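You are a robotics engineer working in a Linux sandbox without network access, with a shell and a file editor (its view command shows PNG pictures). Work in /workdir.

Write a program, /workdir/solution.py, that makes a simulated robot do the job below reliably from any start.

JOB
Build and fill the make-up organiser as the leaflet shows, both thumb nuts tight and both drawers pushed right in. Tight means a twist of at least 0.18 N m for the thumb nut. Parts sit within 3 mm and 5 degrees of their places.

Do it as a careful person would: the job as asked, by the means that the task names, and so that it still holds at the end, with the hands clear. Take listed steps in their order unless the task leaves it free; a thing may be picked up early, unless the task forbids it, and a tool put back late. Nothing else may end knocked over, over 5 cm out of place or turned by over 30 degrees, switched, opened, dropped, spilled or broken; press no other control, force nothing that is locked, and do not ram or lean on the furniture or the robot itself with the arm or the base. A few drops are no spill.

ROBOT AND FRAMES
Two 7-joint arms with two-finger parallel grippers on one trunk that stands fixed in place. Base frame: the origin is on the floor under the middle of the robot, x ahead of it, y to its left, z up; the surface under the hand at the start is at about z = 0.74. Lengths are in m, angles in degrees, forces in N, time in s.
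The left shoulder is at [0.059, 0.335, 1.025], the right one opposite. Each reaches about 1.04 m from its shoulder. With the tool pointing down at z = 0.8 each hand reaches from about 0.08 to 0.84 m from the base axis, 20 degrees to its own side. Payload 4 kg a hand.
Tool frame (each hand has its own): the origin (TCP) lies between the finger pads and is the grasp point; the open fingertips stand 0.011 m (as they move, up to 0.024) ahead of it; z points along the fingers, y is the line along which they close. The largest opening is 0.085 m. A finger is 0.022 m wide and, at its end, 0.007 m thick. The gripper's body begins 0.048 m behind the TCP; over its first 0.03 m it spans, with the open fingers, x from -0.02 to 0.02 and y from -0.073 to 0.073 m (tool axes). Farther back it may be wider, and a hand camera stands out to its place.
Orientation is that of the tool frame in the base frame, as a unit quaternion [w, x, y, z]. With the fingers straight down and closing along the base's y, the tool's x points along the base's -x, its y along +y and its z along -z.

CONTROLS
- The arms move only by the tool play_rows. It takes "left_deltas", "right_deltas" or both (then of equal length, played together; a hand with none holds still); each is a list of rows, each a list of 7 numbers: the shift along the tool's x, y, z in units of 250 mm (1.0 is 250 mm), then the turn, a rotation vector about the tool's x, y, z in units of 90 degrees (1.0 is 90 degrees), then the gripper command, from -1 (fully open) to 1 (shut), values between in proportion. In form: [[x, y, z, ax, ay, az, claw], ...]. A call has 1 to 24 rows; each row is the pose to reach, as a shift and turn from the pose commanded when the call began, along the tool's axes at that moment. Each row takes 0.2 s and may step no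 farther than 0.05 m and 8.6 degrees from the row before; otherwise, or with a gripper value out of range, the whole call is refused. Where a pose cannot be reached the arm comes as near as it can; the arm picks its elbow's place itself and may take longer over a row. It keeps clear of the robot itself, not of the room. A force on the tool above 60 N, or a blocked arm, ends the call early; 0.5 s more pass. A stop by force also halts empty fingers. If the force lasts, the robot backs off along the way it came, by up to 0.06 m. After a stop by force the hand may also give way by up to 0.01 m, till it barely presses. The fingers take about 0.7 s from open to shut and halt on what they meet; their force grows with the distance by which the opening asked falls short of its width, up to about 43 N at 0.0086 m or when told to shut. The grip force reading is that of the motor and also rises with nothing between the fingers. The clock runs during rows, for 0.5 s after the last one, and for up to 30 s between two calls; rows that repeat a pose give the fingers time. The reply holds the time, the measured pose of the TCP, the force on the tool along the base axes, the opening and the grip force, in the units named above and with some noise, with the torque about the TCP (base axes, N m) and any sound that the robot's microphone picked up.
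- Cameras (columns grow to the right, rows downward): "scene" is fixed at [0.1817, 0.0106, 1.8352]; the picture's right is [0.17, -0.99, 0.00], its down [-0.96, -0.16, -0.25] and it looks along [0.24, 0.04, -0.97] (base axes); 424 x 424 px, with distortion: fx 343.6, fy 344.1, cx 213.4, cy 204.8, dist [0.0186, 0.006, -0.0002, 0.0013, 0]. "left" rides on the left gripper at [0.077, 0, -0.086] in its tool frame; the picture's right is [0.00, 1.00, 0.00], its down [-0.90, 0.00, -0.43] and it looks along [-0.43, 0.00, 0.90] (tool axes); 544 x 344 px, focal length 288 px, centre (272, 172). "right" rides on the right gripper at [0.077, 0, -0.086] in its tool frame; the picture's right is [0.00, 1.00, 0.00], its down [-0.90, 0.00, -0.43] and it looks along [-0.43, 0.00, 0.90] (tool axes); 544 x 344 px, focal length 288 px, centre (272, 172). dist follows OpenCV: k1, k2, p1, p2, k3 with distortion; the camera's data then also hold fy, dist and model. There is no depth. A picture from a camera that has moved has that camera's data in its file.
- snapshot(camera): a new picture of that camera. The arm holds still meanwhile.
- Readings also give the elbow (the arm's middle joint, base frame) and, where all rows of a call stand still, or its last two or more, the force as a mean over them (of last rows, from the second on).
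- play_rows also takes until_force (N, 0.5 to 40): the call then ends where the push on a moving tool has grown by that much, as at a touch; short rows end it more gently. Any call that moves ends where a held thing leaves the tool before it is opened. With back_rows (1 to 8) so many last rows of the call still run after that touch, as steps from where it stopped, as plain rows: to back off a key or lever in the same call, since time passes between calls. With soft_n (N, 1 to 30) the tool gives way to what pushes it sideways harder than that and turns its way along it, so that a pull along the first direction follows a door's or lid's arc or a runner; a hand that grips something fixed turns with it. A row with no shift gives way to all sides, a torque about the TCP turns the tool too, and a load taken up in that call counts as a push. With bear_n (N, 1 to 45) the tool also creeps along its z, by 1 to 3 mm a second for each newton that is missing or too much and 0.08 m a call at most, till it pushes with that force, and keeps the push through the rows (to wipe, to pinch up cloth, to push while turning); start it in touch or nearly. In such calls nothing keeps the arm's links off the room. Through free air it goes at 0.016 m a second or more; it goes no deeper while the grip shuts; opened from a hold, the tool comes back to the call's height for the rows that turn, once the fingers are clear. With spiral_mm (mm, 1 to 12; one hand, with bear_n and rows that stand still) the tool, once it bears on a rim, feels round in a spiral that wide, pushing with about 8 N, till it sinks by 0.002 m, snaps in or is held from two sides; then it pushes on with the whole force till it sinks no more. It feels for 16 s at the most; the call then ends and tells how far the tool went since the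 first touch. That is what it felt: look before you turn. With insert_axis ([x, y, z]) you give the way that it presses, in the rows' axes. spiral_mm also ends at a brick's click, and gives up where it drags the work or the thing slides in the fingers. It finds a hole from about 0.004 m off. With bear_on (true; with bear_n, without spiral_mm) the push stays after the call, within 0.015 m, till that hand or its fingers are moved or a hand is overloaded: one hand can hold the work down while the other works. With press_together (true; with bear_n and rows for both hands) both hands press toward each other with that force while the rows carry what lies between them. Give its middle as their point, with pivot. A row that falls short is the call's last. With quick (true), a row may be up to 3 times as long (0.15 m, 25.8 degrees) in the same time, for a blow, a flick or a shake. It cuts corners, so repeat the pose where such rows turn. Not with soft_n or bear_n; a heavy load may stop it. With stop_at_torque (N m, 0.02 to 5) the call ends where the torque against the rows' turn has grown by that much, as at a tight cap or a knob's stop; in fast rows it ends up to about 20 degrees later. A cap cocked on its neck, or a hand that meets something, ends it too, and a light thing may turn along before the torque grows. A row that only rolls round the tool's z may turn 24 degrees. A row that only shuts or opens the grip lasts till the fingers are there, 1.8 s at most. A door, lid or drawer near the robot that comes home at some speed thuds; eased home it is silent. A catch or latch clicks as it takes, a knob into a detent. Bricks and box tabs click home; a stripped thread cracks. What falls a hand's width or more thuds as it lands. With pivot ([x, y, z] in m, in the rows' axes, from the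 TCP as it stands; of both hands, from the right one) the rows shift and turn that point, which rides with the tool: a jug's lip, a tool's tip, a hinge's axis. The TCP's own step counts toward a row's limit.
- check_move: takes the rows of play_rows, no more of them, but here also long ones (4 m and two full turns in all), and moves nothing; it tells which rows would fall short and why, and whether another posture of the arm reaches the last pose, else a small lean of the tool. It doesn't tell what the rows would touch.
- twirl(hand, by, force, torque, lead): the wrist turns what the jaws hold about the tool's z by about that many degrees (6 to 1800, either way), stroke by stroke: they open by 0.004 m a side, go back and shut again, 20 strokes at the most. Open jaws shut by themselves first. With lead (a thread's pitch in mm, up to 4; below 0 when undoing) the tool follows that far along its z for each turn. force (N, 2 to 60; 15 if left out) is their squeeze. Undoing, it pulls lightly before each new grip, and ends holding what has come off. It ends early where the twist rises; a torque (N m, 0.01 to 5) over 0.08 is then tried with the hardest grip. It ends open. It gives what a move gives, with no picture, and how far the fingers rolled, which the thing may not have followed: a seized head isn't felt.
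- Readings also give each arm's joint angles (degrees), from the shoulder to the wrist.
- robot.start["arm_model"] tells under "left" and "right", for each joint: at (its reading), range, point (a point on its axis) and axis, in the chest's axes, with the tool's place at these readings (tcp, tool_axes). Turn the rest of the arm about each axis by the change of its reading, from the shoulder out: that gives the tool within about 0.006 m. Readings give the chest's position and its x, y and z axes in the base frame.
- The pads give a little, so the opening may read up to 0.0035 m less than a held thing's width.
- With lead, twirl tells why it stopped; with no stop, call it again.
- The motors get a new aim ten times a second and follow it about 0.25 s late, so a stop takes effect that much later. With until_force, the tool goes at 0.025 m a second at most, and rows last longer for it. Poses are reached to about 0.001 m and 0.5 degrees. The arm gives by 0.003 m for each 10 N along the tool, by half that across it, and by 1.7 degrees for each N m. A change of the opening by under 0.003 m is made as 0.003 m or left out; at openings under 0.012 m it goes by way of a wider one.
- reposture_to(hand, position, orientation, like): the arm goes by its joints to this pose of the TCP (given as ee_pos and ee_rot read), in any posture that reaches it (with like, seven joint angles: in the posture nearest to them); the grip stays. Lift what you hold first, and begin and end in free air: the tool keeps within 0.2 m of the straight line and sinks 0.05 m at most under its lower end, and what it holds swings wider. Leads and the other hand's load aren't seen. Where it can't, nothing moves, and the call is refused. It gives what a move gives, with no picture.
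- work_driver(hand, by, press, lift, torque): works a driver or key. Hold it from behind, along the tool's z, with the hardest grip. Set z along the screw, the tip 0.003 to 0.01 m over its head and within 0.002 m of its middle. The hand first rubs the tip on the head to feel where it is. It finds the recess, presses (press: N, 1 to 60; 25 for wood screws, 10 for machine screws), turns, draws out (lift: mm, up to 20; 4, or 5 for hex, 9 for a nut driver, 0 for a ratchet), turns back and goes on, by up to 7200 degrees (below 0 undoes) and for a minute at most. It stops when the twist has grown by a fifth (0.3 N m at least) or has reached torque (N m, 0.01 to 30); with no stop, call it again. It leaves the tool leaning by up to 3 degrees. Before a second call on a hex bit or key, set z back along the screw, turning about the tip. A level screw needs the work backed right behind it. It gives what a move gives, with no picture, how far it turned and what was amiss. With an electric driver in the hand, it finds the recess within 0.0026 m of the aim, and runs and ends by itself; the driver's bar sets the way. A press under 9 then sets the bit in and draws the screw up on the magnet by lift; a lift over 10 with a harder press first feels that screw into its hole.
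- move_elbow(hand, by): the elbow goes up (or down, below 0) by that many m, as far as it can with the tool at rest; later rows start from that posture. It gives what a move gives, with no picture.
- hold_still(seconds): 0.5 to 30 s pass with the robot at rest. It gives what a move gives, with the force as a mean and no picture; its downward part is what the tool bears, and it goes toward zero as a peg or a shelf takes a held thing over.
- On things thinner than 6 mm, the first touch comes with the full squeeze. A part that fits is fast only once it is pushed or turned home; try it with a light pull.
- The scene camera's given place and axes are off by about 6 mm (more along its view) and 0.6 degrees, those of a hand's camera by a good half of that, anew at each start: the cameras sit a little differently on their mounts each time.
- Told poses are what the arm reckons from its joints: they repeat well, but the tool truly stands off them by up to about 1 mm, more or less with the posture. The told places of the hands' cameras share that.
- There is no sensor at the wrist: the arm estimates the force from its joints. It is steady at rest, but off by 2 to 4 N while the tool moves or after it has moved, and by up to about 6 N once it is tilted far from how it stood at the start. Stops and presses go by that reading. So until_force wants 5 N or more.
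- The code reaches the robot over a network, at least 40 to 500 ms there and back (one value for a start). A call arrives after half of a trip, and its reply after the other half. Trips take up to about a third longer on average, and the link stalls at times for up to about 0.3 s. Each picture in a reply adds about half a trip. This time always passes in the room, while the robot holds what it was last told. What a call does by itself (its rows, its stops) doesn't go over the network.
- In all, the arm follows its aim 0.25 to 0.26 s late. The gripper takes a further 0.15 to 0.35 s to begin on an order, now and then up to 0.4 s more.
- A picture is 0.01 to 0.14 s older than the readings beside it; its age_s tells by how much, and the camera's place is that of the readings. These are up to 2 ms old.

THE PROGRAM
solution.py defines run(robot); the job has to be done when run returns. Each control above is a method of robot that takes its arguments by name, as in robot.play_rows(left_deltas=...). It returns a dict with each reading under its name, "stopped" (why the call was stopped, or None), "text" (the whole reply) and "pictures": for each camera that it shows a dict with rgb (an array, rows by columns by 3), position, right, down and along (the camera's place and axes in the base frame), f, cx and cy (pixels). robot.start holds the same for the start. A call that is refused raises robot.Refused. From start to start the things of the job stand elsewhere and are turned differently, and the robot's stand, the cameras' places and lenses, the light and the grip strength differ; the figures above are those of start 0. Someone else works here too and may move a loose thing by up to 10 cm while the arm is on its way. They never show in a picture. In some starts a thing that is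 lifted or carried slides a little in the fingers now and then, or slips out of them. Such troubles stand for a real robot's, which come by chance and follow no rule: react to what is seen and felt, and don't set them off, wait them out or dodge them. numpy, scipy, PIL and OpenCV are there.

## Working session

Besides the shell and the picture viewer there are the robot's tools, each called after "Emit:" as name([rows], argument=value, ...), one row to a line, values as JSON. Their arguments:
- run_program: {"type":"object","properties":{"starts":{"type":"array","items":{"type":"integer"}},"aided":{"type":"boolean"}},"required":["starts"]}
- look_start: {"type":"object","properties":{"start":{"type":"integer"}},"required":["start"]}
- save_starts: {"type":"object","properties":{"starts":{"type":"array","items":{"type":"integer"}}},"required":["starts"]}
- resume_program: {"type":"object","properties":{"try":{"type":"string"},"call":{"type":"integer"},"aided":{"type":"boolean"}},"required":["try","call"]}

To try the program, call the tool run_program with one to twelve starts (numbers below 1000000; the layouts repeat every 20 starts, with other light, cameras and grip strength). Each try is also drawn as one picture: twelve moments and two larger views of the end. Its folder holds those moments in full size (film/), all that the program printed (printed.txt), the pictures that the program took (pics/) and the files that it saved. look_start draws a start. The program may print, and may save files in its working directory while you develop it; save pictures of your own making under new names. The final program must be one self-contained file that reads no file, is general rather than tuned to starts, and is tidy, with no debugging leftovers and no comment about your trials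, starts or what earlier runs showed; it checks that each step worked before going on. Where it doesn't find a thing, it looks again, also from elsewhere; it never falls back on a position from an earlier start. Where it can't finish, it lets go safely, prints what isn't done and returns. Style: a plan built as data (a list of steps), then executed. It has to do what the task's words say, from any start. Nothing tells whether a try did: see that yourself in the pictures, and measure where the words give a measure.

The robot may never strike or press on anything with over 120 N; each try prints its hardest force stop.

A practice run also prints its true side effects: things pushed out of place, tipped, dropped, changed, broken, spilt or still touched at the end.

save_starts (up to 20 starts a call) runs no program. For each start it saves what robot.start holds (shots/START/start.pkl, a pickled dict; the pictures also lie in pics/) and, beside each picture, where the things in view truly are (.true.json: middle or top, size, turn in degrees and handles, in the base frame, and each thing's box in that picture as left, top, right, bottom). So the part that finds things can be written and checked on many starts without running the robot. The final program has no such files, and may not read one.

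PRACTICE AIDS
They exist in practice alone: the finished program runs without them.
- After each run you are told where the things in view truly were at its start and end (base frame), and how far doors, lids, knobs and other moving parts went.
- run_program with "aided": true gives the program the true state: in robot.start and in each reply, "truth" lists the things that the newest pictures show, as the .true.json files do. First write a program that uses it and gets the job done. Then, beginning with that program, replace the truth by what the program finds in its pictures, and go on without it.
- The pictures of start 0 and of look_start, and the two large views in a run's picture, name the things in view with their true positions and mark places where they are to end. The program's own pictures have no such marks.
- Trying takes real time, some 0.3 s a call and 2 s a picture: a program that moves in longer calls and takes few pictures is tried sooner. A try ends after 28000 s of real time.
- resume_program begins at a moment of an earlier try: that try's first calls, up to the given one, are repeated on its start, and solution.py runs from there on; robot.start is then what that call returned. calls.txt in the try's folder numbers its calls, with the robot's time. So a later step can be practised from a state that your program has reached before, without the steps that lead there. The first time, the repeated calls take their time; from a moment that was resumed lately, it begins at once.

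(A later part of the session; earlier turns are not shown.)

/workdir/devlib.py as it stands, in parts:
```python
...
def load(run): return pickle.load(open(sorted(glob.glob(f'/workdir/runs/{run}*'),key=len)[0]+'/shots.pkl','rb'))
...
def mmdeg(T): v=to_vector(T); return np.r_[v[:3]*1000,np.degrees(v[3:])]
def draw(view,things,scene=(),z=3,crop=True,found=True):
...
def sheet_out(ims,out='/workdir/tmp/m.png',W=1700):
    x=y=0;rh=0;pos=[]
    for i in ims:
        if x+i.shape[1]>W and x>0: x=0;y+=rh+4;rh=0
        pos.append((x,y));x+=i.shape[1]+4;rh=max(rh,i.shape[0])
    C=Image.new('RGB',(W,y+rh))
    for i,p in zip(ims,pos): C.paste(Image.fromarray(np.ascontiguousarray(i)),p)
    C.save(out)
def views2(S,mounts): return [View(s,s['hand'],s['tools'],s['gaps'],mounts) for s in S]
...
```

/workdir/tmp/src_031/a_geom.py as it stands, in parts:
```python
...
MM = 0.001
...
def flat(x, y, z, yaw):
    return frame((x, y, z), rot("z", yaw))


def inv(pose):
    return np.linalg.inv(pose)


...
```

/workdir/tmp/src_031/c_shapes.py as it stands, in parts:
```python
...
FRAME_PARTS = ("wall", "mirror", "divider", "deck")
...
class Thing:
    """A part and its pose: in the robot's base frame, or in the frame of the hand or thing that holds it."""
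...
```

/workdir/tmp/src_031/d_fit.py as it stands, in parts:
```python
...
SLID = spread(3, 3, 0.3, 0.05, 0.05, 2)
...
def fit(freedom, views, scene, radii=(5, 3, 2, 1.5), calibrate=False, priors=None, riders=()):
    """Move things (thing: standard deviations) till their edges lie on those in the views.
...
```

View /workdir/tmp/m.png

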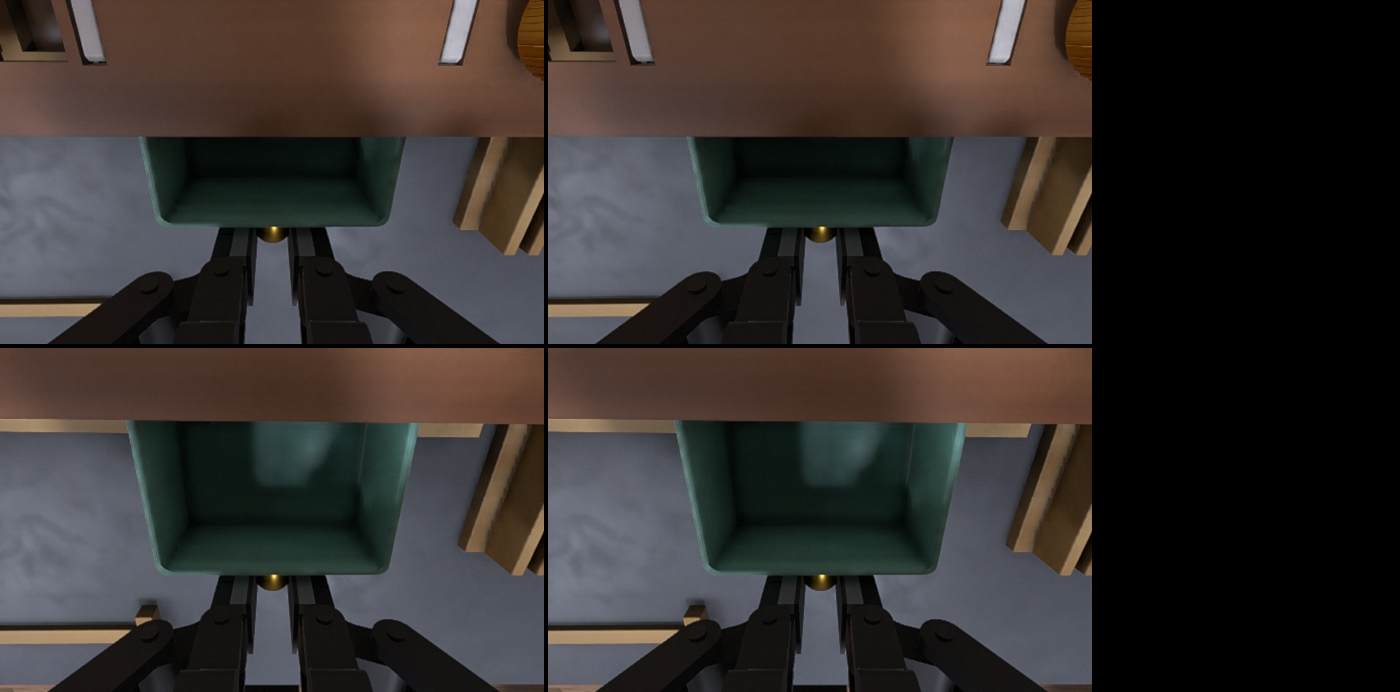

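```bash
cd /workdir && cat src/f_find.py
```

```text
# ---------------------------------------------------------------- finding parts on the table

# Ranges of hue (degrees), saturation and brightness, all against the table's grey.
COLOURS = {"pine": ((55, 75), (0.11, 0.40), (1.0, 9)), "oak": ((52, 72), (0.14, 0.42), (0.35, 1.7)),
           "cherry": ((41, 57), (0.12, 0.38), (0.7, 9)), "pink": ((5, 43), (0.07, 0.32), (0.5, 9)),
           "green": ((140, 215), (0.04, 0.4), (0.3, 9)), "purple": ((262, 318), (0.06, 0.5), (0.2, 9)),
           "gold": ((60, 95), (0.15, 0.8), (0.3, 9)), "brass": ((67, 95), (0.27, 0.8), (0.3, 9)),
           "red": ((15, 37), (0.30, 2), (0.5, 9)),
           "orange": ((43, 60), (0.28, 0.8), (0.6, 9)), "white": ((-20, 380), (-1, 0.11), (1.3, 9)),
           "black": ((-20, 380), (-1, 0.2), (-1, 0.72))}
GOLD_END = 0.030
SHADOWY = 0.25


def within(values, limits, softness):
    return np.clip(np.minimum(values - limits[0], limits[1] - values) / softness + 0.5, 0, 1)


def silhouette(view, pose, shape, mask, near=0.02):
    """Clear the mask where a shape stands in the view."""
    for box in shape.boxes:
        local = apply(inv(view.camera()) @ pose, np.stack(np.meshgrid(*box), -1).reshape(-1, 3))
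        ahead, behind = local[local[:, 2] > near], local[local[:, 2] <= near]
        cuts = [a + (b - a) * (a[2] - near) / (a[2] - b[2]) for a in ahead for b in behind]
        if len(ahead):
            corners = np.round(view.pixels(np.vstack([ahead] + cuts))).astype(np.int32)
            cv2.fillConvexPoly(mask, cv2.convexHull(corners), 0)


class Evidence:
    """What a view tells about things that aren't known yet: colours and edges where nothing known stands."""

    def __init__(self, view, known):
        self.view = view
        self.open = np.ones(view.rgb.shape[:2], np.uint8)
        for hand in HANDS:
            silhouette(view, view.tools[hand], view.grippers[hand], self.open)
        for thing in known:
            silhouette(view, thing.placed(view.tools), thing.shape, self.open)
        self.open = cv2.erode(self.open, np.ones((5, 5)), borderValue=0)
        pixels = view.smooth[::4, ::4].reshape(-1, 3) + 1
        level = pixels.mean(1)
        greys = pixels[(np.abs(pixels / level[:, None] - 1).max(1) < 0.2) & (level > 50) & (level < 170)]
        red, green, blue = np.moveaxis(view.smooth / (np.median(greys, 0) if len(greys) else 95.0), 2, 0)
        across, up = red - green, (red + green - 2 * blue) / np.sqrt(3)
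        self.hue = np.degrees(np.arctan2(up, across)) % 360
        self.saturation = np.hypot(across, up) / (red + green + blue + 0.1)
        self.brightness = np.maximum(np.maximum(red, green), blue)
        tone = np.sqrt(view.smooth + 15)
        along_x, along_y = (cv2.Sobel(tone, cv2.CV_32F, *order) / 8 for order in ((1, 0), (0, 1)))
        self.tensor = cv2.GaussianBlur(np.dstack([(along_x ** 2).sum(2), (along_x * along_y).sum(2),
                                                  (along_y ** 2).sum(2)]), (0, 0), 1.0)

    def likeness(self, colour):
        hue, saturation, brightness = COLOURS[colour]
        around = 1
        if colour == "black":
            around = np.where(self.open, np.minimum(self.brightness, 1.2), 0.85).astype(np.float32)
            around = cv2.morphologyEx(around, cv2.MORPH_CLOSE, np.ones((25, 25))) + 0.01
        return (within(self.hue, hue, 6) * within(self.saturation, saturation, 0.04)
                * within(self.brightness / around, brightness, 0.2) * self.open).astype(np.float32)


def paints(thing, count, random):
    """Points on a thing, and the colour of each."""
    points = thing.shape.surface(0.004)
    if thing.kind == "wall" and thing.holder:
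        points = points[points[:, 2] > np.where(points[:, 1] < -0.002, DECK_Z - 1, WALL_TOP - 1) * MM]
    if thing.kind == "leaflet":
        points = points[(points[:, 1] == 0) & (points[:, 2] < 0.12)]
    gold = (thing.kind == "lipstick") & (points[:, 2] < GOLD_END)
    gold |= (thing.kind == "drawer") & (points[:, 1] < -DRAWER[1] / 2 * MM - 0.004)
    chance = np.where(gold, 0.25 / max(gold.sum(), 1), 0.75 / (~gold).sum())
    drawn = random.choice(len(points), count, p=chance / chance.sum())
    return points[drawn], np.where(gold[drawn], "gold", thing.colour)


class Template:
    """A thing and its riders at rest on the table: coloured points, edge points and a ring around them.

    Its places are rows of x, y, yaw, the height of its lowest point, and tilts about x and y (m and radians).
    """

    def __init__(self, thing, riders, rest, random):
        family = [(thing, rest)] + [(rider, rest @ rider.pose) for rider in riders]
        painted = [paints(member, 64 // len(family), random) if member.colour else (np.zeros((0, 3)), [])
                   for member, _ in family]
        self.points = np.vstack([apply(pose, points) for (_, pose), (points, _) in zip(family, painted)])
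        self.colours = np.concatenate([colours for _, colours in painted])
        edges = np.vstack([np.c_[apply(pose, member.shape.points), member.shape.tangents @ pose[:3, :3].T]
                           for member, pose in family])
        edges = edges[random.choice(len(edges), 80)]
        self.edges, self.tangents = edges[:, :3], edges[:, 3:]
        corners = np.vstack([apply(pose, member.shape.surface(0.02)) for member, pose in family])
        self.low, self.high = corners.min(0), corners.max(0)
        low, high = self.low - 0.012, self.high + 0.012
        self.reach = np.linalg.norm(high[:2] - low[:2]) / 2
        self.ring = np.array([(*(low + (high - low) * share)[:2], 0) for t in np.arange(6) / 6
                              for share in ((t, 0, 0), (1, t, 0), (1 - t, 1, 0), (0, 1 - t, 0))])

    def poses(self, places):
        poses = np.tile(np.eye(4), (len(places), 1, 1))
        poses[:, :3, :3] = Rotation.from_euler("zxy", places[:, (2, 4, 5)]).as_matrix()
        lowest = np.minimum(poses[:, 2, :3] * self.low, poses[:, 2, :3] * self.high).sum(1) - self.low[2]
        poses[:, :3, 3] = np.c_[places[:, :2], TABLE + np.abs(places[:, 3]) - lowest]
        return poses

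    def rate(self, places, layers, edges):
        """How well the template fits at each place."""
        poses = self.poses(places)
        sums, weights = np.zeros((3, len(places))), np.zeros((3, len(places)))
        for evidence, likeness in layers:
            view, known = evidence.view, evidence.open.astype(np.float32)
            relative = (inv(view.camera()) @ poses)[:, :3].astype(np.float32)
            origins = relative[:, :, 3]
            near = view.inside(view.pixels(origins), -view.focal * self.reach / np.maximum(origins[:, 2:], 0.05))
            if not near.any():
                continue
            relative = relative[near]

            def seen(points):
                local = relative @ np.c_[points, np.ones(len(points))].T.astype(np.float32)
                return view.pixels(local.transpose(0, 2, 1)).astype(np.float32)

            def read(image, pixels):
                return cv2.remap(image, pixels, None, cv2.INTER_LINEAR)

            inner, ring = seen(self.points), seen(self.ring)
            ring[self.shadowed(-np.einsum("nij,ni->nj", relative[:, :, :3], relative[:, :, 3]))] = -9
            for colour, image in likeness.items():
                sums[0, near] += read(image, inner[:, self.colours == colour]).sum(1) / len(self.points)
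            sums[1, near] += np.max([read(image, ring) * (SHADOWY if colour == "black" else 1)
                                     for colour, image in likeness.items()], 0).mean(1)
            weights[0, near] += read(known, inner).mean(1)
            weights[1, near] += read(known, ring).mean(1)
            if edges:
                at = seen(self.edges)
                dx, dy = np.moveaxis(unit(seen(self.edges + 0.001 * self.tangents) - at), 2, 0)
                xx, xy, yy = np.moveaxis(read(evidence.tensor, at), 2, 0)
                across = xx * dy * dy - 2 * xy * dx * dy + yy * dx * dx
                counted = read(known, at)
                sums[2, near] += (np.maximum(2 * across - xx - yy, 0) / (xx + yy + 0.03) * counted).mean(1)
                weights[2, near] += counted.mean(1)
        colour, spill, edge = sums / (weights + [[0.8], [0.05], [0.4]])
        return (colour - spill) * (0.2 + edge if edges else 1)

    def shadowed(self, eyes):
        """Which of the ring's points the thing itself may hide from each eye."""
        ray = eyes[:, None, :2] - self.ring[:, :2] + 1e-9
        first, second = ((side[:2] - self.ring[:, :2]) / ray for side in (self.low, self.high))
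        enter, leave = np.minimum(first, second).max(2), np.maximum(first, second).min(2)
        return (leave > np.maximum(enter, 0)) & (enter * eyes[:, 2:] < self.high[2])

    def guesses(self, layers, count, tumbled, random):
        """Places at which some point of the template lies on a pixel of its colour."""
        places = []
        for evidence, likeness in layers:
            camera = evidence.view.camera()
            for colour, image in likeness.items():
                blobs = (image > 0.4).astype(np.uint8)
                _, labels, sizes, _ = cv2.connectedComponentsWithStats(blobs)
                rows, columns = np.nonzero(blobs & (sizes[labels, 4] > 8))
                if not len(rows):
                    continue
                chance = sizes[labels[rows, columns], 4] ** -0.6
                drawn = random.choice(len(rows), count // len(layers) // len(likeness), p=chance / chance.sum())
                rays = np.c_[(np.c_[columns, rows][drawn] - evidence.view.centre) / evidence.view.focal, np.ones(len(drawn))]
                rays = rays @ camera[:3, :3].T
                drafts = random.normal(0, 1, (len(drawn), 6)) * (0, 0, 100, *np.multiply(tumbled, (0.03, 0.9, 0.9)))
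                points = np.c_[random.choice(self.points[self.colours == colour], len(drawn)), np.ones(len(drawn))]
                points = np.einsum("nij,nj->ni", self.poses(drafts), points)
                hits = camera[:3, 3] + rays * (points[:, 2:3] - camera[2, 3]) / np.minimum(rays[:, 2:], -0.05)
                places.append(np.c_[hits[:, :2] - points[:, :2], drafts[:, 2:]])
        return np.vstack(places + [np.zeros((0, 6))])

    def search(self, layers, allowed, tumbled, random):
        """The likeliest poses with their ratings, found by scattering ever less around the best so far."""
        places = self.guesses(layers, 40000, tumbled, random)
        places = random.permutation(places[allowed(places)])[:8000]
        if not len(places):
            return []
        scale = np.array([1, 1, 1 / self.reach, 1, 1.5 / self.reach, 1.5 / self.reach])
        stages = 24 if tumbled else 10
        for stage, scatter in enumerate(np.geomspace(0.25 * self.reach, 0.001, stages)):
            ratings, best = self.rate(places, layers, stage >= 0.2 * stages), []
            ratings[~allowed(places)] = -1
            while len(best) < (40 if stage < 0.4 * stages else 10) and ratings.max() > -1:
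                best.append((ratings.max(), places[ratings.argmax()]))
                away = places - best[-1][1]
                away[:, 2] = wrap(away[:, 2], 2 * np.pi)
                ratings[np.linalg.norm(away / scale, axis=1) < 0.004 + 0.2 * self.reach] = -1
            places = np.array([place for _, place in best])
            young = np.repeat(places, 50 if tumbled else 25, 0)
            young += random.normal(0, scatter, young.shape) * scale * (1, 1, 1, tumbled, tumbled, tumbled)
            places = np.vstack([places, places + (0, 0, np.pi, 0, 0, 0), young])
        return [(rating, self.poses(place[None])[0]) for rating, place in best]


def rests_of(kind):
    """The ways in which a thing may stand or lie on the table, its usual one first."""
    turns = {"wall": [("y", 90), ("y", -90)], "mirror": [("x", 90), ("x", -90)], "divider": [("x", 90)],
             "nut": [("x", 0), ("x", 180), ("x", 90)], "lipstick": [("x", 0), ("x", 90)], "cup": [("x", 0), ("x", 90), ("y", 90)],
             "drawer": [("x", 0), ("x", 180), ("x", -90), ("y", 90), ("y", -90)]}.get(kind, [("x", 0)])
    corners = [apply(turn(*each), SHAPES[kind].corners) for each in turns]
    rests = [shift(*-points.mean(0)[:2], -points[:, 2].min()) @ turn(*each) for each, points in zip(turns, corners)]
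    return {"base": [at(0, 0, BASE_TOP)], "deck": [at(0, 0, 11)] + rests, "leaflet": [turn("x", -28)]}.get(kind, rests)


def vacant(points, things):
    """Which of these places on the table (x, y) aren't taken by one of the things."""
    free = np.ones(len(points), bool)
    for thing in things:
        local = apply(inv(thing.placed()), np.c_[points, np.full(len(points), TABLE + 0.01)])
        free &= ~((local[:, :2] > thing.shape.low[:2] - 0.006) & (local[:, :2] < thing.shape.high[:2] + 0.006)
                  & (np.abs(local[:, 2:]) < 0.2)).all(1)
    return free


def unlikeliness(thing, others):
    """A penalty for a pose that reaches into the table or into one of the others, or that touches none of them."""
    bodies = [(TABLE_TOP, shift(z=TABLE))] + [(other.shape, other.placed()) for other in others]
    gap = min(separation(thing.shape, thing.pose[None], *body)[0] for body in bodies)
    return np.clip(50 * abs(gap) - 0.15, 0, 0.3)


def locate(thing, riders, rests, views, known, allowed, tumbled=False, seed=0):
    """Put a thing where the views show it best. Gives how sure that is: colour rating and share of edges.

    A tumbled thing may lie tilted, and on top of others.
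    """
    random = np.random.default_rng(seed)
    masks = [other for other in known if not tumbled or other.kind in ("leaflet", "lipstick") or other.colour == thing.colour]
    evidences = [Evidence(view, masks) for view in views]
    colours = {"gold", *(member.colour for member in [thing] + riders)}
    likeness = [{colour: evidence.likeness("brass" if tumbled and colour == "gold" else colour) for colour in colours}
                for evidence in evidences]
    standing = [other for other in known if other.holder is None and not tumbled]
    options = []
    for rest in rests:
        template = Template(thing, riders, rest, random)
        layers = [(evidence, {colour: images[colour] for colour in sorted(set(template.colours))})
                  for evidence, images in zip(evidences, likeness)]
        found = template.search(layers, lambda places: allowed(places) & vacant(places[:, :2], standing), tumbled, random)
        options += [(rating * (1 if rest is rests[0] else 0.8), pose @ rest) for rating, pose in found]
    options.sort(key=lambda option: -option[0])
    results = [(0.0, 0.0, thing.pose)]
    for rating, pose in options[:6]:
        if rating > 0.5 * options[0][0] > 0:
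            thing.holder, thing.pose = None, pose
            share = fit({thing: TUMBLED if tumbled else STANDING}, views, known + [thing] + riders, (4, 2.5, 1.5), riders=riders)[thing]
            results.append((rating, share - (unlikeliness(thing, known) if tumbled else 0), thing.pose))
    rating, share, thing.pose = max(results, key=lambda result: result[0] * min(result[1], 0.75) ** 3)
    return rating, share


def relocate(thing, riders, last, views, known, allowed):
    """Find a thing that was last known at a pose: there or straight below, else on the table, else on top of others.

    Tells whether it was found.
    """
    scene, rests = known + [thing] + riders, rests_of(thing.kind)
    height = apply(last, thing.shape.corners)[:, 2].min() - TABLE if thing.kind in PARTS else 0
    starts = nearby(last) + [moved(last, -depth * UP) for depth in np.arange(0.003, height + 0.002, 0.003)]
    starts.sort(key=lambda start: -edge_share(thing, start, views, scene, 3))
    share = best_fit(thing, starts[:9], JOLTED if height > 0.003 else SLID, views, scene, riders=riders)
    outcomes = [(share * in_sight(thing, views, scene) - 0.1, thing.pose)]
    log("   below", round(share, 2), md(inv(last) @ thing.pose))  #dbg
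    for seed, tumbled in enumerate([False] + [thing.kind in PARTS] * 4):
        if max(share for share, _ in outcomes) < 0.72:
            rating, share = locate(thing, riders, rests, views, known, allowed, tumbled, seed)
            outcomes.append((share * (rating > 0.17 and in_sight(thing, views, scene)) - 0.08 * tumbled, thing.pose))
            log("   located", tumbled, round(rating, 2), round(share, 2), md(thing.pose))  #dbg
    share, thing.pose = max(outcomes, key=lambda outcome: outcome[0])
    return share > 0.55


def mouth_votes(tub, views, scene):
    """Above 0 where views show a bright rim at a tub's mouth or none at its bottom; below 0 where they show the opposite."""
    (width, depth, height), votes = TUBS[tub.kind], 0
    for view, (level, sign) in product(views, ((height, 1), (0, -1))):
        pose, eye = tub.placed(view.tools), view.camera()[:3, 3]
        rim, inside = (apply(pose, MM * np.vstack([np.linspace(*side, 10) for side in level_loop(
            0, 0, width - 2 * inset, depth - 2 * inset, level, 7 - inset)])) for inset in (1.3, 5.5))
        facing = sign * unit(eye - rim.mean(0)) @ pose[:3, 2]
        shown = view.inside(view.project(rim)) & ~hidden(inside, eye, view.blockers(scene, tub))
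        if facing > 0.3 and shown.mean() > 0.4:
            tones = [np.log(sample(view.smooth, view.project(points[shown])).sum(1) + 30) for points in (rim, inside)]
            votes += sign * facing ** 2 * np.clip(8 * np.median(tones[0] - tones[1]) - 1.3, -1, 1)
    return votes


def glass_votes(mirror, views, scene):
    """Above 0 where views show the mirror panel's disc grey in front or pink behind; the glass may mirror pink, too."""
    votes = 0
    for view in views:
        pose, eye = mirror.placed(view.tools), view.camera()[:3, 3]
        facing = unit(apply(pose, (0, 0, 0.12)) - eye) @ pose[:3, 1]
        disc = apply(pose, [(x * MM, -4 * MM * np.sign(facing), z * MM) for x, z in product(range(-28, 29, 8), range(98, 155, 8))])
        shown = view.inside(view.project(disc)) & ~hidden(disc, eye, view.blockers(scene, mirror))
        if abs(facing) > 0.25 and shown.mean() > 0.3:
            red, green, blue = sample(view.smooth, view.project(disc[shown])).T
            pinkness = np.median((red + blue - 2 * green) / (red + green + blue + 30))
            votes += facing * np.clip((0.1 - pinkness) / 0.02, -0.5, 2)
    return votes


def edge_votes(thing, views, scene):
    """Grows with the number of a thing's edge points that the views show, and falls with those that they lack."""
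    sightings = [sighting for sighting in (Sighting(thing, view, scene) for view in views) if len(sighting.points)]
    for sighting in sightings:
        sighting.search(round(3 * sighting.grain) / 2)
    return sum((1.4 * sighting.hits() - 0.4).sum() for sighting in sightings) / 12


def reversal(thing):
    """The change of pose that leaves a thing's outline as it is, but has it the wrong way round."""
    return turn("z", 180) if thing.kind == "mirror" else shift(z=thing.shape.high[2]) @ turn("y", 180)


def way_round_votes(thing, views, scene):
    """Above 0 where views show a thing the way round that it is taken to be; below -1 where they clearly don't."""
    pose, votes = thing.pose, []
    for start in (pose, pose @ reversal(thing)):
        best_fit(thing, nearby(start), JOLTED, views, scene)
        votes.append({"mirror": glass_votes, "nut": edge_votes}.get(thing.kind, mouth_votes)(thing, views, scene))
    thing.pose = pose
    log("   way up", thing.kind, len(views), np.round(votes, 1))  #dbg
    return votes[0] - votes[1]
```

```bash
cd /workdir && python mv2.py 031_start83:420:raw 031_start83:424:raw 031_start83:443:raw 031_start83:446:raw 031_start79:293:raw 031_start79:294:raw 2>&1 | tail -3
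```

```text
(no output)
```

View /workdir/tmp/m.png

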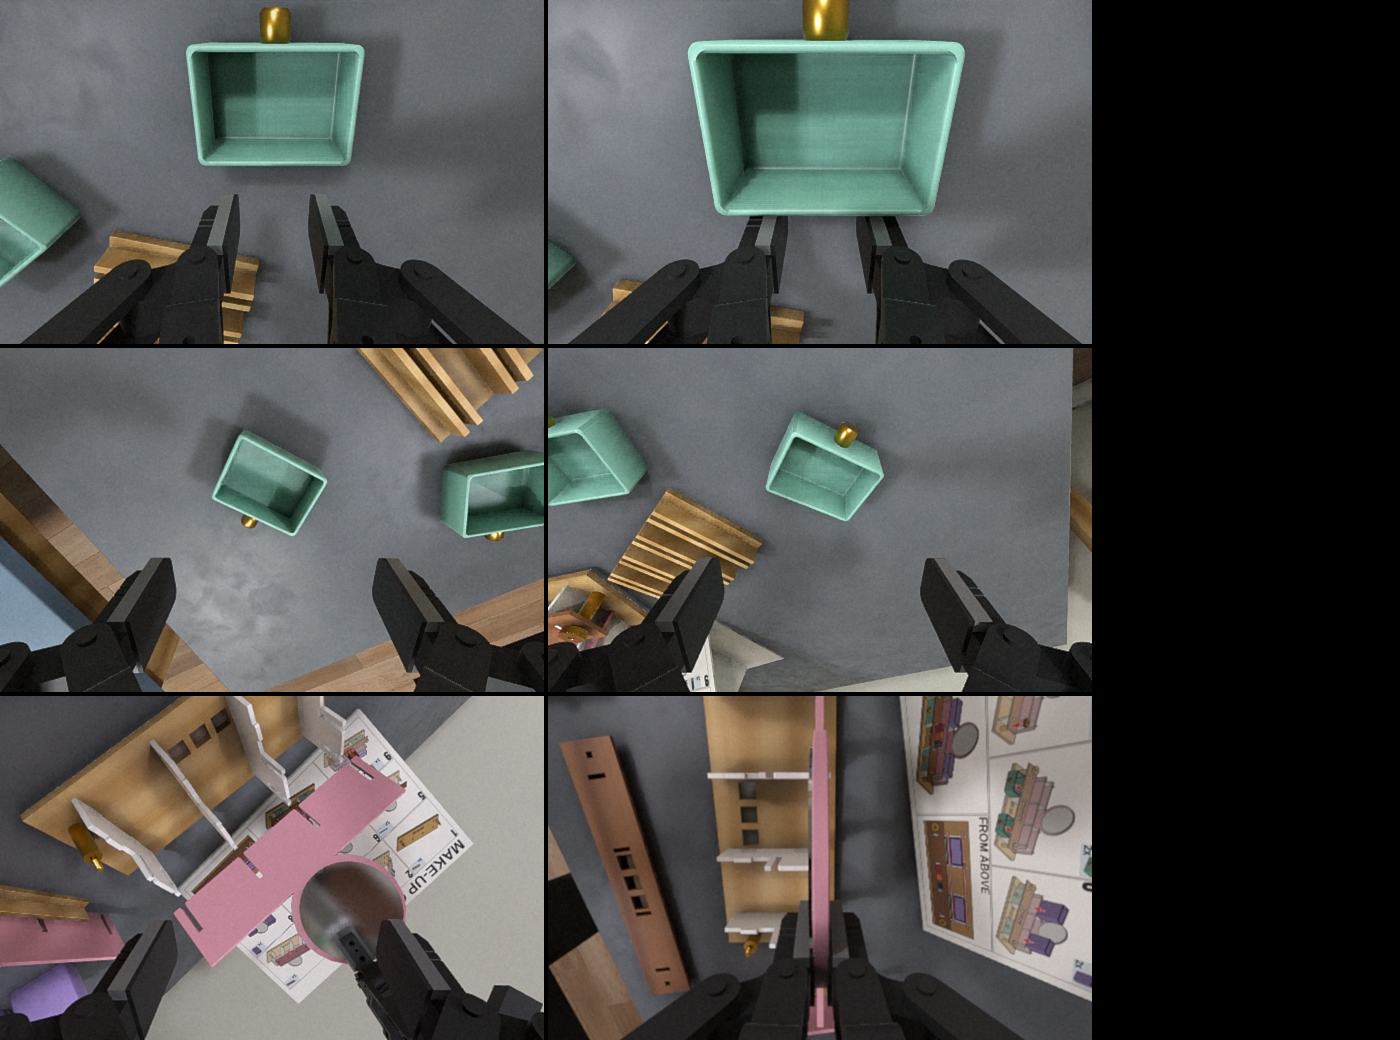

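```bash
cd /workdir && cat src/d_fit.py; cat mv2.py
```

```text
# ---------------------------------------------------------------- fitting parts to pictures

class View:
    """A hand camera's picture, with the poses and openings of both hands when it was taken."""

    def __init__(self, picture, hand, tools, gaps, mounts):
        self.hand, self.tools, self.gaps, self.mounts = hand, tools, gaps, mounts
        self.rgb = np.asarray(picture["rgb"], np.float32)
        self.smooth = cv2.GaussianBlur(self.rgb, (0, 0), 0.7)
        self.focal = picture["f"]
        self.centre = np.array([picture["cx"], picture["cy"]]) - 0.5
        self.size = np.array(self.rgb.shape[1::-1])
        self.error = np.eye(4)
        self.grippers = {name: gripper_shape(round(gaps[name] / MM), name != hand) for name in HANDS}

    def camera(self, thing=None):
        """The camera's pose; the arm's own error doesn't count for what this hand holds."""
        riding = thing is not None and thing.holder == self.hand
        return self.tools[self.hand] @ (np.eye(4) if riding else self.error) @ self.mounts[self.hand]

    def pixels(self, local):
        return self.focal * local[..., :2] / np.maximum(local[..., 2:], 1e-4) + self.centre

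    def project(self, points):
        return self.pixels(apply(inv(self.camera()), points))

    def inside(self, pixels, margin=3):
        return ((pixels >= margin) & (pixels < self.size - 1 - margin)).all(-1)

    def blockers(self, things, seen):
        """What may stand between the camera and the thing `seen`: shapes, their poses and how much to grow them."""
        return ([(thing.shape, thing.placed(self.tools), -0.0002 if thing is seen else 0.0004) for thing in things]
                + [(self.grippers[name], self.tools[name], 0.0008 if name == self.hand else 0.004) for name in HANDS])


def hidden(points, eye, blockers):
    """Which of the points lie behind one of the blockers, as seen from one eye or from an eye for each."""
    behind = np.zeros(len(points), bool)
    for shape, pose, grow in blockers:
        back = inv(pose)
        start = apply(back, points)
        ray = apply(back, eye) - start
        ray[np.abs(ray) < 1e-9] = 1e-9
        near = ~behind & crosses(start, ray, shape.bounds, grow)
        if near.any():
            behind[near] = crosses(start[near], ray[near], shape.boxes, grow)
    return behind


def crosses(start, ray, boxes, grow):
    """Whether each ray meets any of the boxes between its start and nine tenths of its length."""
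    first = (boxes[None, :, :, 0] - grow - start[:, None]) / ray[:, None]
    second = (boxes[None, :, :, 1] + grow - start[:, None]) / ray[:, None]
    enter, leave = np.minimum(first, second).max(2), np.maximum(first, second).min(2)
    return ((leave > np.maximum(enter, 0.008)) & (enter < 0.9)).any(1)


def sample(image, pixels):
    shape = pixels.shape[:-1]
    flatted = pixels.reshape(-1, 2).astype(np.float32)
    padded = np.vstack([flatted, np.zeros((-len(flatted) % 256 + 256, 2), np.float32)]).reshape(-1, 256, 2)
    values = cv2.remap(image, padded, None, cv2.INTER_LINEAR, borderMode=cv2.BORDER_REPLICATE)
    return values.reshape(-1, *image.shape[2:])[:len(flatted)].reshape(*shape, *image.shape[2:])


class Sighting:
    """The edge points of one thing that one view should show, and where the picture has them.

    Its grain is how many pixels an edge may be off: more than one where the camera is very near.
    """

    def __init__(self, thing, view, scene):
        self.thing, self.view = thing, view
        pose, camera = thing.placed(view.tools), view.camera(thing)
        self.points, self.tangents, self.groups = thing.shape.edges(apply(inv(pose), camera[:3, 3]))
        self.project()
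        self.keep(view.inside(self.pixels, 4) & (self.local[:, 2] > 0.03) & (self.stretch > 0.25))
        scene = [thing] + [other for other in scene if other is not thing]
        self.keep(~hidden(apply(pose, self.points), camera[:3, 3], view.blockers(scene, thing)))
        self.keep(~self.crowded())
        self.grain = max(1.0, 0.15 / np.median(np.r_[self.local[:, 2], 1.0]))

    def keep(self, mask):
        self.points, self.tangents, self.groups = self.points[mask], self.tangents[mask], self.groups[mask]
        self.project()

    def project(self):
        view = self.view
        self.relative = inv(view.camera(self.thing)) @ self.thing.placed(view.tools)
        self.local = apply(self.relative, self.points)
        self.pixels = view.pixels(self.local)
        along = view.pixels(self.local + 1e-4 * self.tangents @ self.relative[:3, :3].T) - self.pixels
        self.stretch = np.linalg.norm(along, axis=1) * self.local[:, 2] / view.focal / 1e-4
        self.along = unit(along)
        self.normals = self.along[:, ::-1] * (1, -1)

    def spacing(self, other):
        """How many pixels each point of another sighting lies across from each of these, where they run side by side."""
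        step = other.pixels[None] - self.pixels[:, None]
        beside = np.abs(np.einsum("ijk,ik->ij", step, self.along)) < (7 if other is self else 10)
        parallel = np.abs(self.along @ other.along.T) > 0.95
        return np.where(beside & parallel, np.abs(np.einsum("ijk,ik->ij", step, self.normals)), np.inf)

    def crowded(self):
        """Points with another edge so close beside them that the two blur into one; an outline outshines a crease."""
        across, outline = self.spacing(self), self.groups >= OUTLINE
        return ((across > 0.35) & (across < 2.6) & (self.groups[:, None] != self.groups) & (outline[:, None] <= outline)).any(1)

    def search(self, radius):
        """Look along each point's normal for the likeliest edge within `radius` pixels."""
        offsets = np.arange(-radius - 1, radius + 1.01, 0.5)
        grid = (self.pixels[:, None, None] + offsets[None, :, None, None] * self.normals[:, None, None]
                + np.array([-1.0, 0, 1.0])[None, None, :, None] * self.along[:, None, None])
        profile = sample(self.view.smooth, grid).mean(2)
        contrast = (np.linalg.norm(profile[:, 2:] - profile[:, :-2], axis=2)
                    / np.sqrt(np.linalg.norm(profile[:, 1:-1], axis=2) + 40))
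        middle, before, after = contrast[:, 1:-1], contrast[:, :-2], contrast[:, 2:]
        peaks = (middle >= before) & (middle > after) & (middle > 0.3)
        merit = peaks * np.sqrt(middle) * np.exp(-0.5 * (offsets[2:-2] / (0.7 * radius)) ** 2)
        best = (np.arange(len(merit)), merit.argmax(1))
        bend = np.minimum(before[best] + after[best] - 2 * middle[best], -1e-6)
        found = offsets[2:-2][best[1]] + 0.25 * (before[best] - after[best]) / bend
        self.strength = np.where(peaks[best], np.minimum(middle[best] / 1.2, 1.0), 0.0)
        self.found = self.pixels + np.where(peaks[best], found, 0)[:, None] * self.normals

    def misses(self):
        self.project()
        return ((self.found - self.pixels) * self.normals).sum(1)

    def hits(self):
        return (np.abs(self.misses()) < self.grain) & (self.strength > 0)

    def swelling(self):
        """How each point's picture moves along its normal if the part is a little larger than its model."""
        return ((self.pixels - self.pixels.mean(0)) * self.normals).sum(1) * 0.0004 / self.thing.shape.radius

    def slopes(self, origin):
        """How each point's picture moves along its normal with a twist in the frame `origin` (camera axes)."""
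        depth = self.local[:, 2]
        gradient = self.view.focal / depth[:, None] * np.c_[self.normals, -(self.normals * self.local[:, :2]).sum(1) / depth]
        gradient, points = gradient @ origin[:3, :3], apply(inv(origin), self.local)
        return np.hstack([gradient, np.cross(points, gradient)])


def spread(x, y, z, about_x, about_y, about_z):
    """Standard deviations of a pose, given in mm and degrees."""
    return np.r_[np.array([x, y, z]) * MM, np.radians([about_x, about_y, about_z])]


STANDING = spread(20, 20, 0.03, 0.01, 0.01, 20)
SLID = spread(3, 3, 0.3, 0.05, 0.05, 2)
JOLTED = spread(1.5, 1.5, 3, 1.5, 1.5, 1.5)
TUMBLED = spread(5, 5, 5, 5, 5, 5)
ARM_ERROR = spread(0.3, 0.3, 0.3, 0.04, 0.04, 0.04)
MOUNT_ERROR = spread(3, 3, 3, 0.4, 0.4, 0.4)


def fit(freedom, views, scene, radii=(5, 3, 2, 1.5), calibrate=False, priors=None, riders=()):
    """Move things (thing: standard deviations) till their edges lie on those in the views.

    The edges of `riders` count for the things that hold them. The last view is taken as true, the
    others may be off by the arm's error. With `calibrate` the cameras' mounts move too. A held
    thing's edges don't count where those of another could be taken for them. Gives for each thing
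    the share of its edge points that were found.
    """
    things = list(freedom)
    watched = things + [rider for rider in riders if rider not in freedom]
    hands = sorted({view.hand for view in views}) if calibrate else []
    mounts = views[0].mounts
    for view in views:
        view.error = np.eye(4)
    loose = views if calibrate else views[:-1]
    blocks = things + loose + hands
    pivots = {thing: thing.pivot() for thing in things}
    origins = {thing: (priors or {}).get(thing, thing.pose) for thing in things}
    arm_errors = [ARM_ERROR * (1 if calibrate or view.hand == views[-1].hand else 4) for view in loose]
    stiffness = np.concatenate([freedom[thing] for thing in things] + arm_errors + [MOUNT_ERROR] * len(hands)) ** -2.0
    for radius in radii:
        sightings = [Sighting(thing, view, scene) for thing in watched for view in views]
        for held, other in product(sightings, sightings):
            if held.view is other.view and held.thing.holder in HANDS and other.thing is not held.thing:
                held.keep(~(held.spacing(other) < radius + 1).any(1))
        sightings = [sighting for sighting in sightings if len(sighting.points)]
        for sighting in sightings:
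            sighting.search(max(radius, round(3 * sighting.grain) / 2))
        for scale in radius * np.array([1.0, 0.6, 0.4, 0.3]):
            errors = [inv(pivots[thing]) @ thing.pose @ inv(origins[thing]) @ pivots[thing] for thing in things]
            errors += [view.error for view in loose] + [inv(CAMERA_MOUNT) @ mounts[hand] for hand in hands]
            normal = np.diag(stiffness)
            pull = -stiffness * np.concatenate([to_vector(error) for error in errors])
            for sighting in sightings:
                thing, view, misses = sighting.thing, sighting.view, sighting.misses()
                columns = {}
                for mover in (thing, thing.holder):
                    if mover in freedom:
                        pivot = mover.placed(view.tools) @ inv(mover.pose) @ pivots[mover]
                        columns[blocks.index(mover)] = sighting.slopes(inv(view.camera(thing)) @ pivot)
                if view in loose and thing.holder != view.hand:
                    columns[blocks.index(view)] = -sighting.slopes(inv(mounts[view.hand]))
                if calibrate:
                    columns[blocks.index(view.hand)] = -sighting.slopes(np.eye(4))
                weights = sighting.strength / (1 + (misses / max(scale, 0.45 * sighting.grain)) ** 2) ** 2
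                weights /= 0.3 ** 2 + 0.12 ** 2 * np.bincount(sighting.groups, weights)[sighting.groups]
                slopes = np.hstack(list(columns.values()))
                index = np.concatenate([np.arange(6 * block, 6 * block + 6) for block in columns])
                swelling = sighting.swelling()
                weighted = slopes.T * weights
                weighted -= np.outer(weighted @ swelling, weights * swelling) / (weights @ swelling ** 2 + 1)
                normal[np.ix_(index, index)] += weighted @ slopes
                pull[index] += weighted @ misses
            for block, step in zip(blocks, np.linalg.solve(normal, pull).reshape(-1, 6)):
                if isinstance(block, Thing):
                    block.pose = pivots[block] @ from_vector(step) @ inv(pivots[block]) @ block.pose
                elif isinstance(block, View):
                    block.error = block.error @ from_vector(step)
                else:
                    mounts[block] = mounts[block] @ from_vector(step)
    shares = {}
    for thing in things:
        own = [s for s in sightings if s.thing is thing or s.thing.holder is thing and s.thing not in freedom]
        hits = np.concatenate([sighting.hits() for sighting in own] + [np.zeros(0)])
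        shares[thing] = hits.sum() / max(len(hits), 15)
    return shares


def best_fit(thing, poses, freedom, views, scene, radii=(4, 3, 2, 1.5), riders=()):
    """Fit a thing from each of these poses and keep the best outcome; the first has a head start. Gives its share."""
    outcomes = []
    for thing.pose in poses:
        share = fit({thing: freedom}, views, scene, radii, riders=riders)[thing]
        outcomes.append((share + 0.06 * (not outcomes), share, thing.pose))
    _, share, thing.pose = max(outcomes, key=lambda outcome: outcome[0])
    return share


def nearby(pose):
    """A pose and those a wall's thickness beside it, from which a fit may settle on other edges."""
    return [pose @ at(x, y, 0) for x, y in product((0, -2.4, 2.4), repeat=2)]


def edge_share(thing, pose, views, scene, radius):
    """How well the views have edges within `radius` pixels of those of a thing at this pose."""
    thing.pose, hits = pose, [np.zeros(0)]
    for view in views:
        sighting = Sighting(thing, view, scene)
        if len(sighting.points):
            sighting.search(radius)
            hits.append(sighting.strength * np.exp(-(sighting.misses() / radius) ** 2))
    return np.concatenate(hits).sum() / max(sum(map(len, hits)), 15)


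def in_sight(thing, views, scene):
    """Whether the views should show enough of a thing, or of what it carries, to judge its pose."""
    family = [thing] + [other for other in scene if other.holder is thing]
    return sum(len(Sighting(member, view, scene).points) for member, view in product(family, views)) >= 24


def has_left(thing, views, scene):
    """Whether a thing that the views should show can't be fitted to them anywhere close."""
    pose = thing.pose
    gone = in_sight(thing, views, scene) and fit({thing: SLID}, views, scene, (3, 2, 1.5))[thing] < 0.45
    thing.pose = pose
    return gone


def seems_gone(thing, view, scene):
    """Whether a view should show a thing plainly but has few of its edges."""
    sighting = Sighting(thing, view, scene)
    if len(sighting.points) < 0.3 * len(thing.shape.points) or sighting.local[:, 2].mean() > 0.55:
        return False
    sighting.search(2.5)
    return (sighting.strength > 0).mean() < 0.25
"""mv2.py run:call[:kind[:zoom[:pad]]] ... overlays from several runs"""
from devlib import *
ims=[]; C={}
def world(s):
    th=[Thing(k,p,c) for k,c,p,h in s['things']]
    for t,(k,c,p,h) in zip(th,s['things']): t.holder=th[h] if isinstance(h,int) else h
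    return th
for a in sys.argv[1:]:
    run,*f=a.split(':'); S=C.setdefault(run,None) or load(run); C[run]=S
    before=f[0].endswith('b'); c=int(f[0].rstrip('b')); i=min(range(len(S)),key=lambda i:abs(S[i]['call']-c)); s=S[i]
    nxt=next((x for x in S[i:] if x['call']>s['call']+1),s); th=world(s if before else nxt); v=views2([s],s['mounts'])[0]
    kind=f[1] if len(f)>1 else ''; z=int(f[2]) if len(f)>2 else 1; pad=int(f[3]) if len(f)>3 else 30
    sel=[t for t in th if t.kind==kind]
    if sel:
        sel=[min(sel,key=lambda t:np.linalg.norm(v.project(apply(t.placed(v.tools),t.shape.middle))-v.centre))]
        px=v.project(apply(sel[0].placed(v.tools),sel[0].shape.surface(.01))); lo=np.maximum(px.min(0)-pad,0).astype(int)*z; hi=np.maximum(px.max(0)+pad,5).astype(int)*z
    im=draw(v,sel if kind else [t for t in th if len(t.shape.points)],th,z=z,crop=False)[::-1,::-1]
    if sel: im=im[lo[1]:hi[1],lo[0]:hi[0]]
    if im.size: ims.append(im)
sheet_out(ims,W=1400)
```

```bash
cd /workdir && cat > t81.py <<'E'
from devlib import *
def log(*a): print(*a)
def md(T): return np.round(mmdeg(T),1)
def world(s):
    th=[Thing(k,p,c) for k,c,p,h in s['things']]
    for t,(k,c,p,h) in zip(th,s['things']): t.holder=th[h] if isinstance(h,int) else h
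    return th
S=load('031_start79'); ss=[s for s in S if s['call'] in (293,294)]; print([s['call'] for s in ss])
th=world(ss[0]); V=views2(ss,ss[0]['mounts']); base=th[0]; last=base.pose
riders=[t for t in th if t.holder is base and t.kind in FRAME_PARTS]
for x in (0,-1,1,2,3,5):
    base.pose=last@flat(x*MM,0,0,0); print(x,fit({base:SLID},V,th,(4,3,2,1.5),riders=riders)[base],md(inv(last)@base.pose))
base.pose=last
ims=[draw(v,[base]+riders,th,z=2,crop=False)[::-1,::-1] for v in V]
sheet_out(ims,W=1100)
E
OMP_NUM_THREADS=1 python t81.py
```

```text
[293, 294]
0 0.6483739837398373 [ 0.1  0.2  0.2 -0.   0.1 -0. ]
-1 0.6429061000685401 [ 0.1  0.2  0.2 -0.   0.1  0. ]
1 0.9291609353507565 [ 0.1  0.2  0.2 -0.   0.1  0. ]
2 0.9294605809128631 [ 0.1  0.2  0.2 -0.   0.1  0. ]
3 0.9280774550484094 [ 0.1  0.2  0.2 -0.   0.1  0. ]
5 0.7721518987341772 [ 5.7 -0.1 -0.3 -0.  -0.  -0.3]
```

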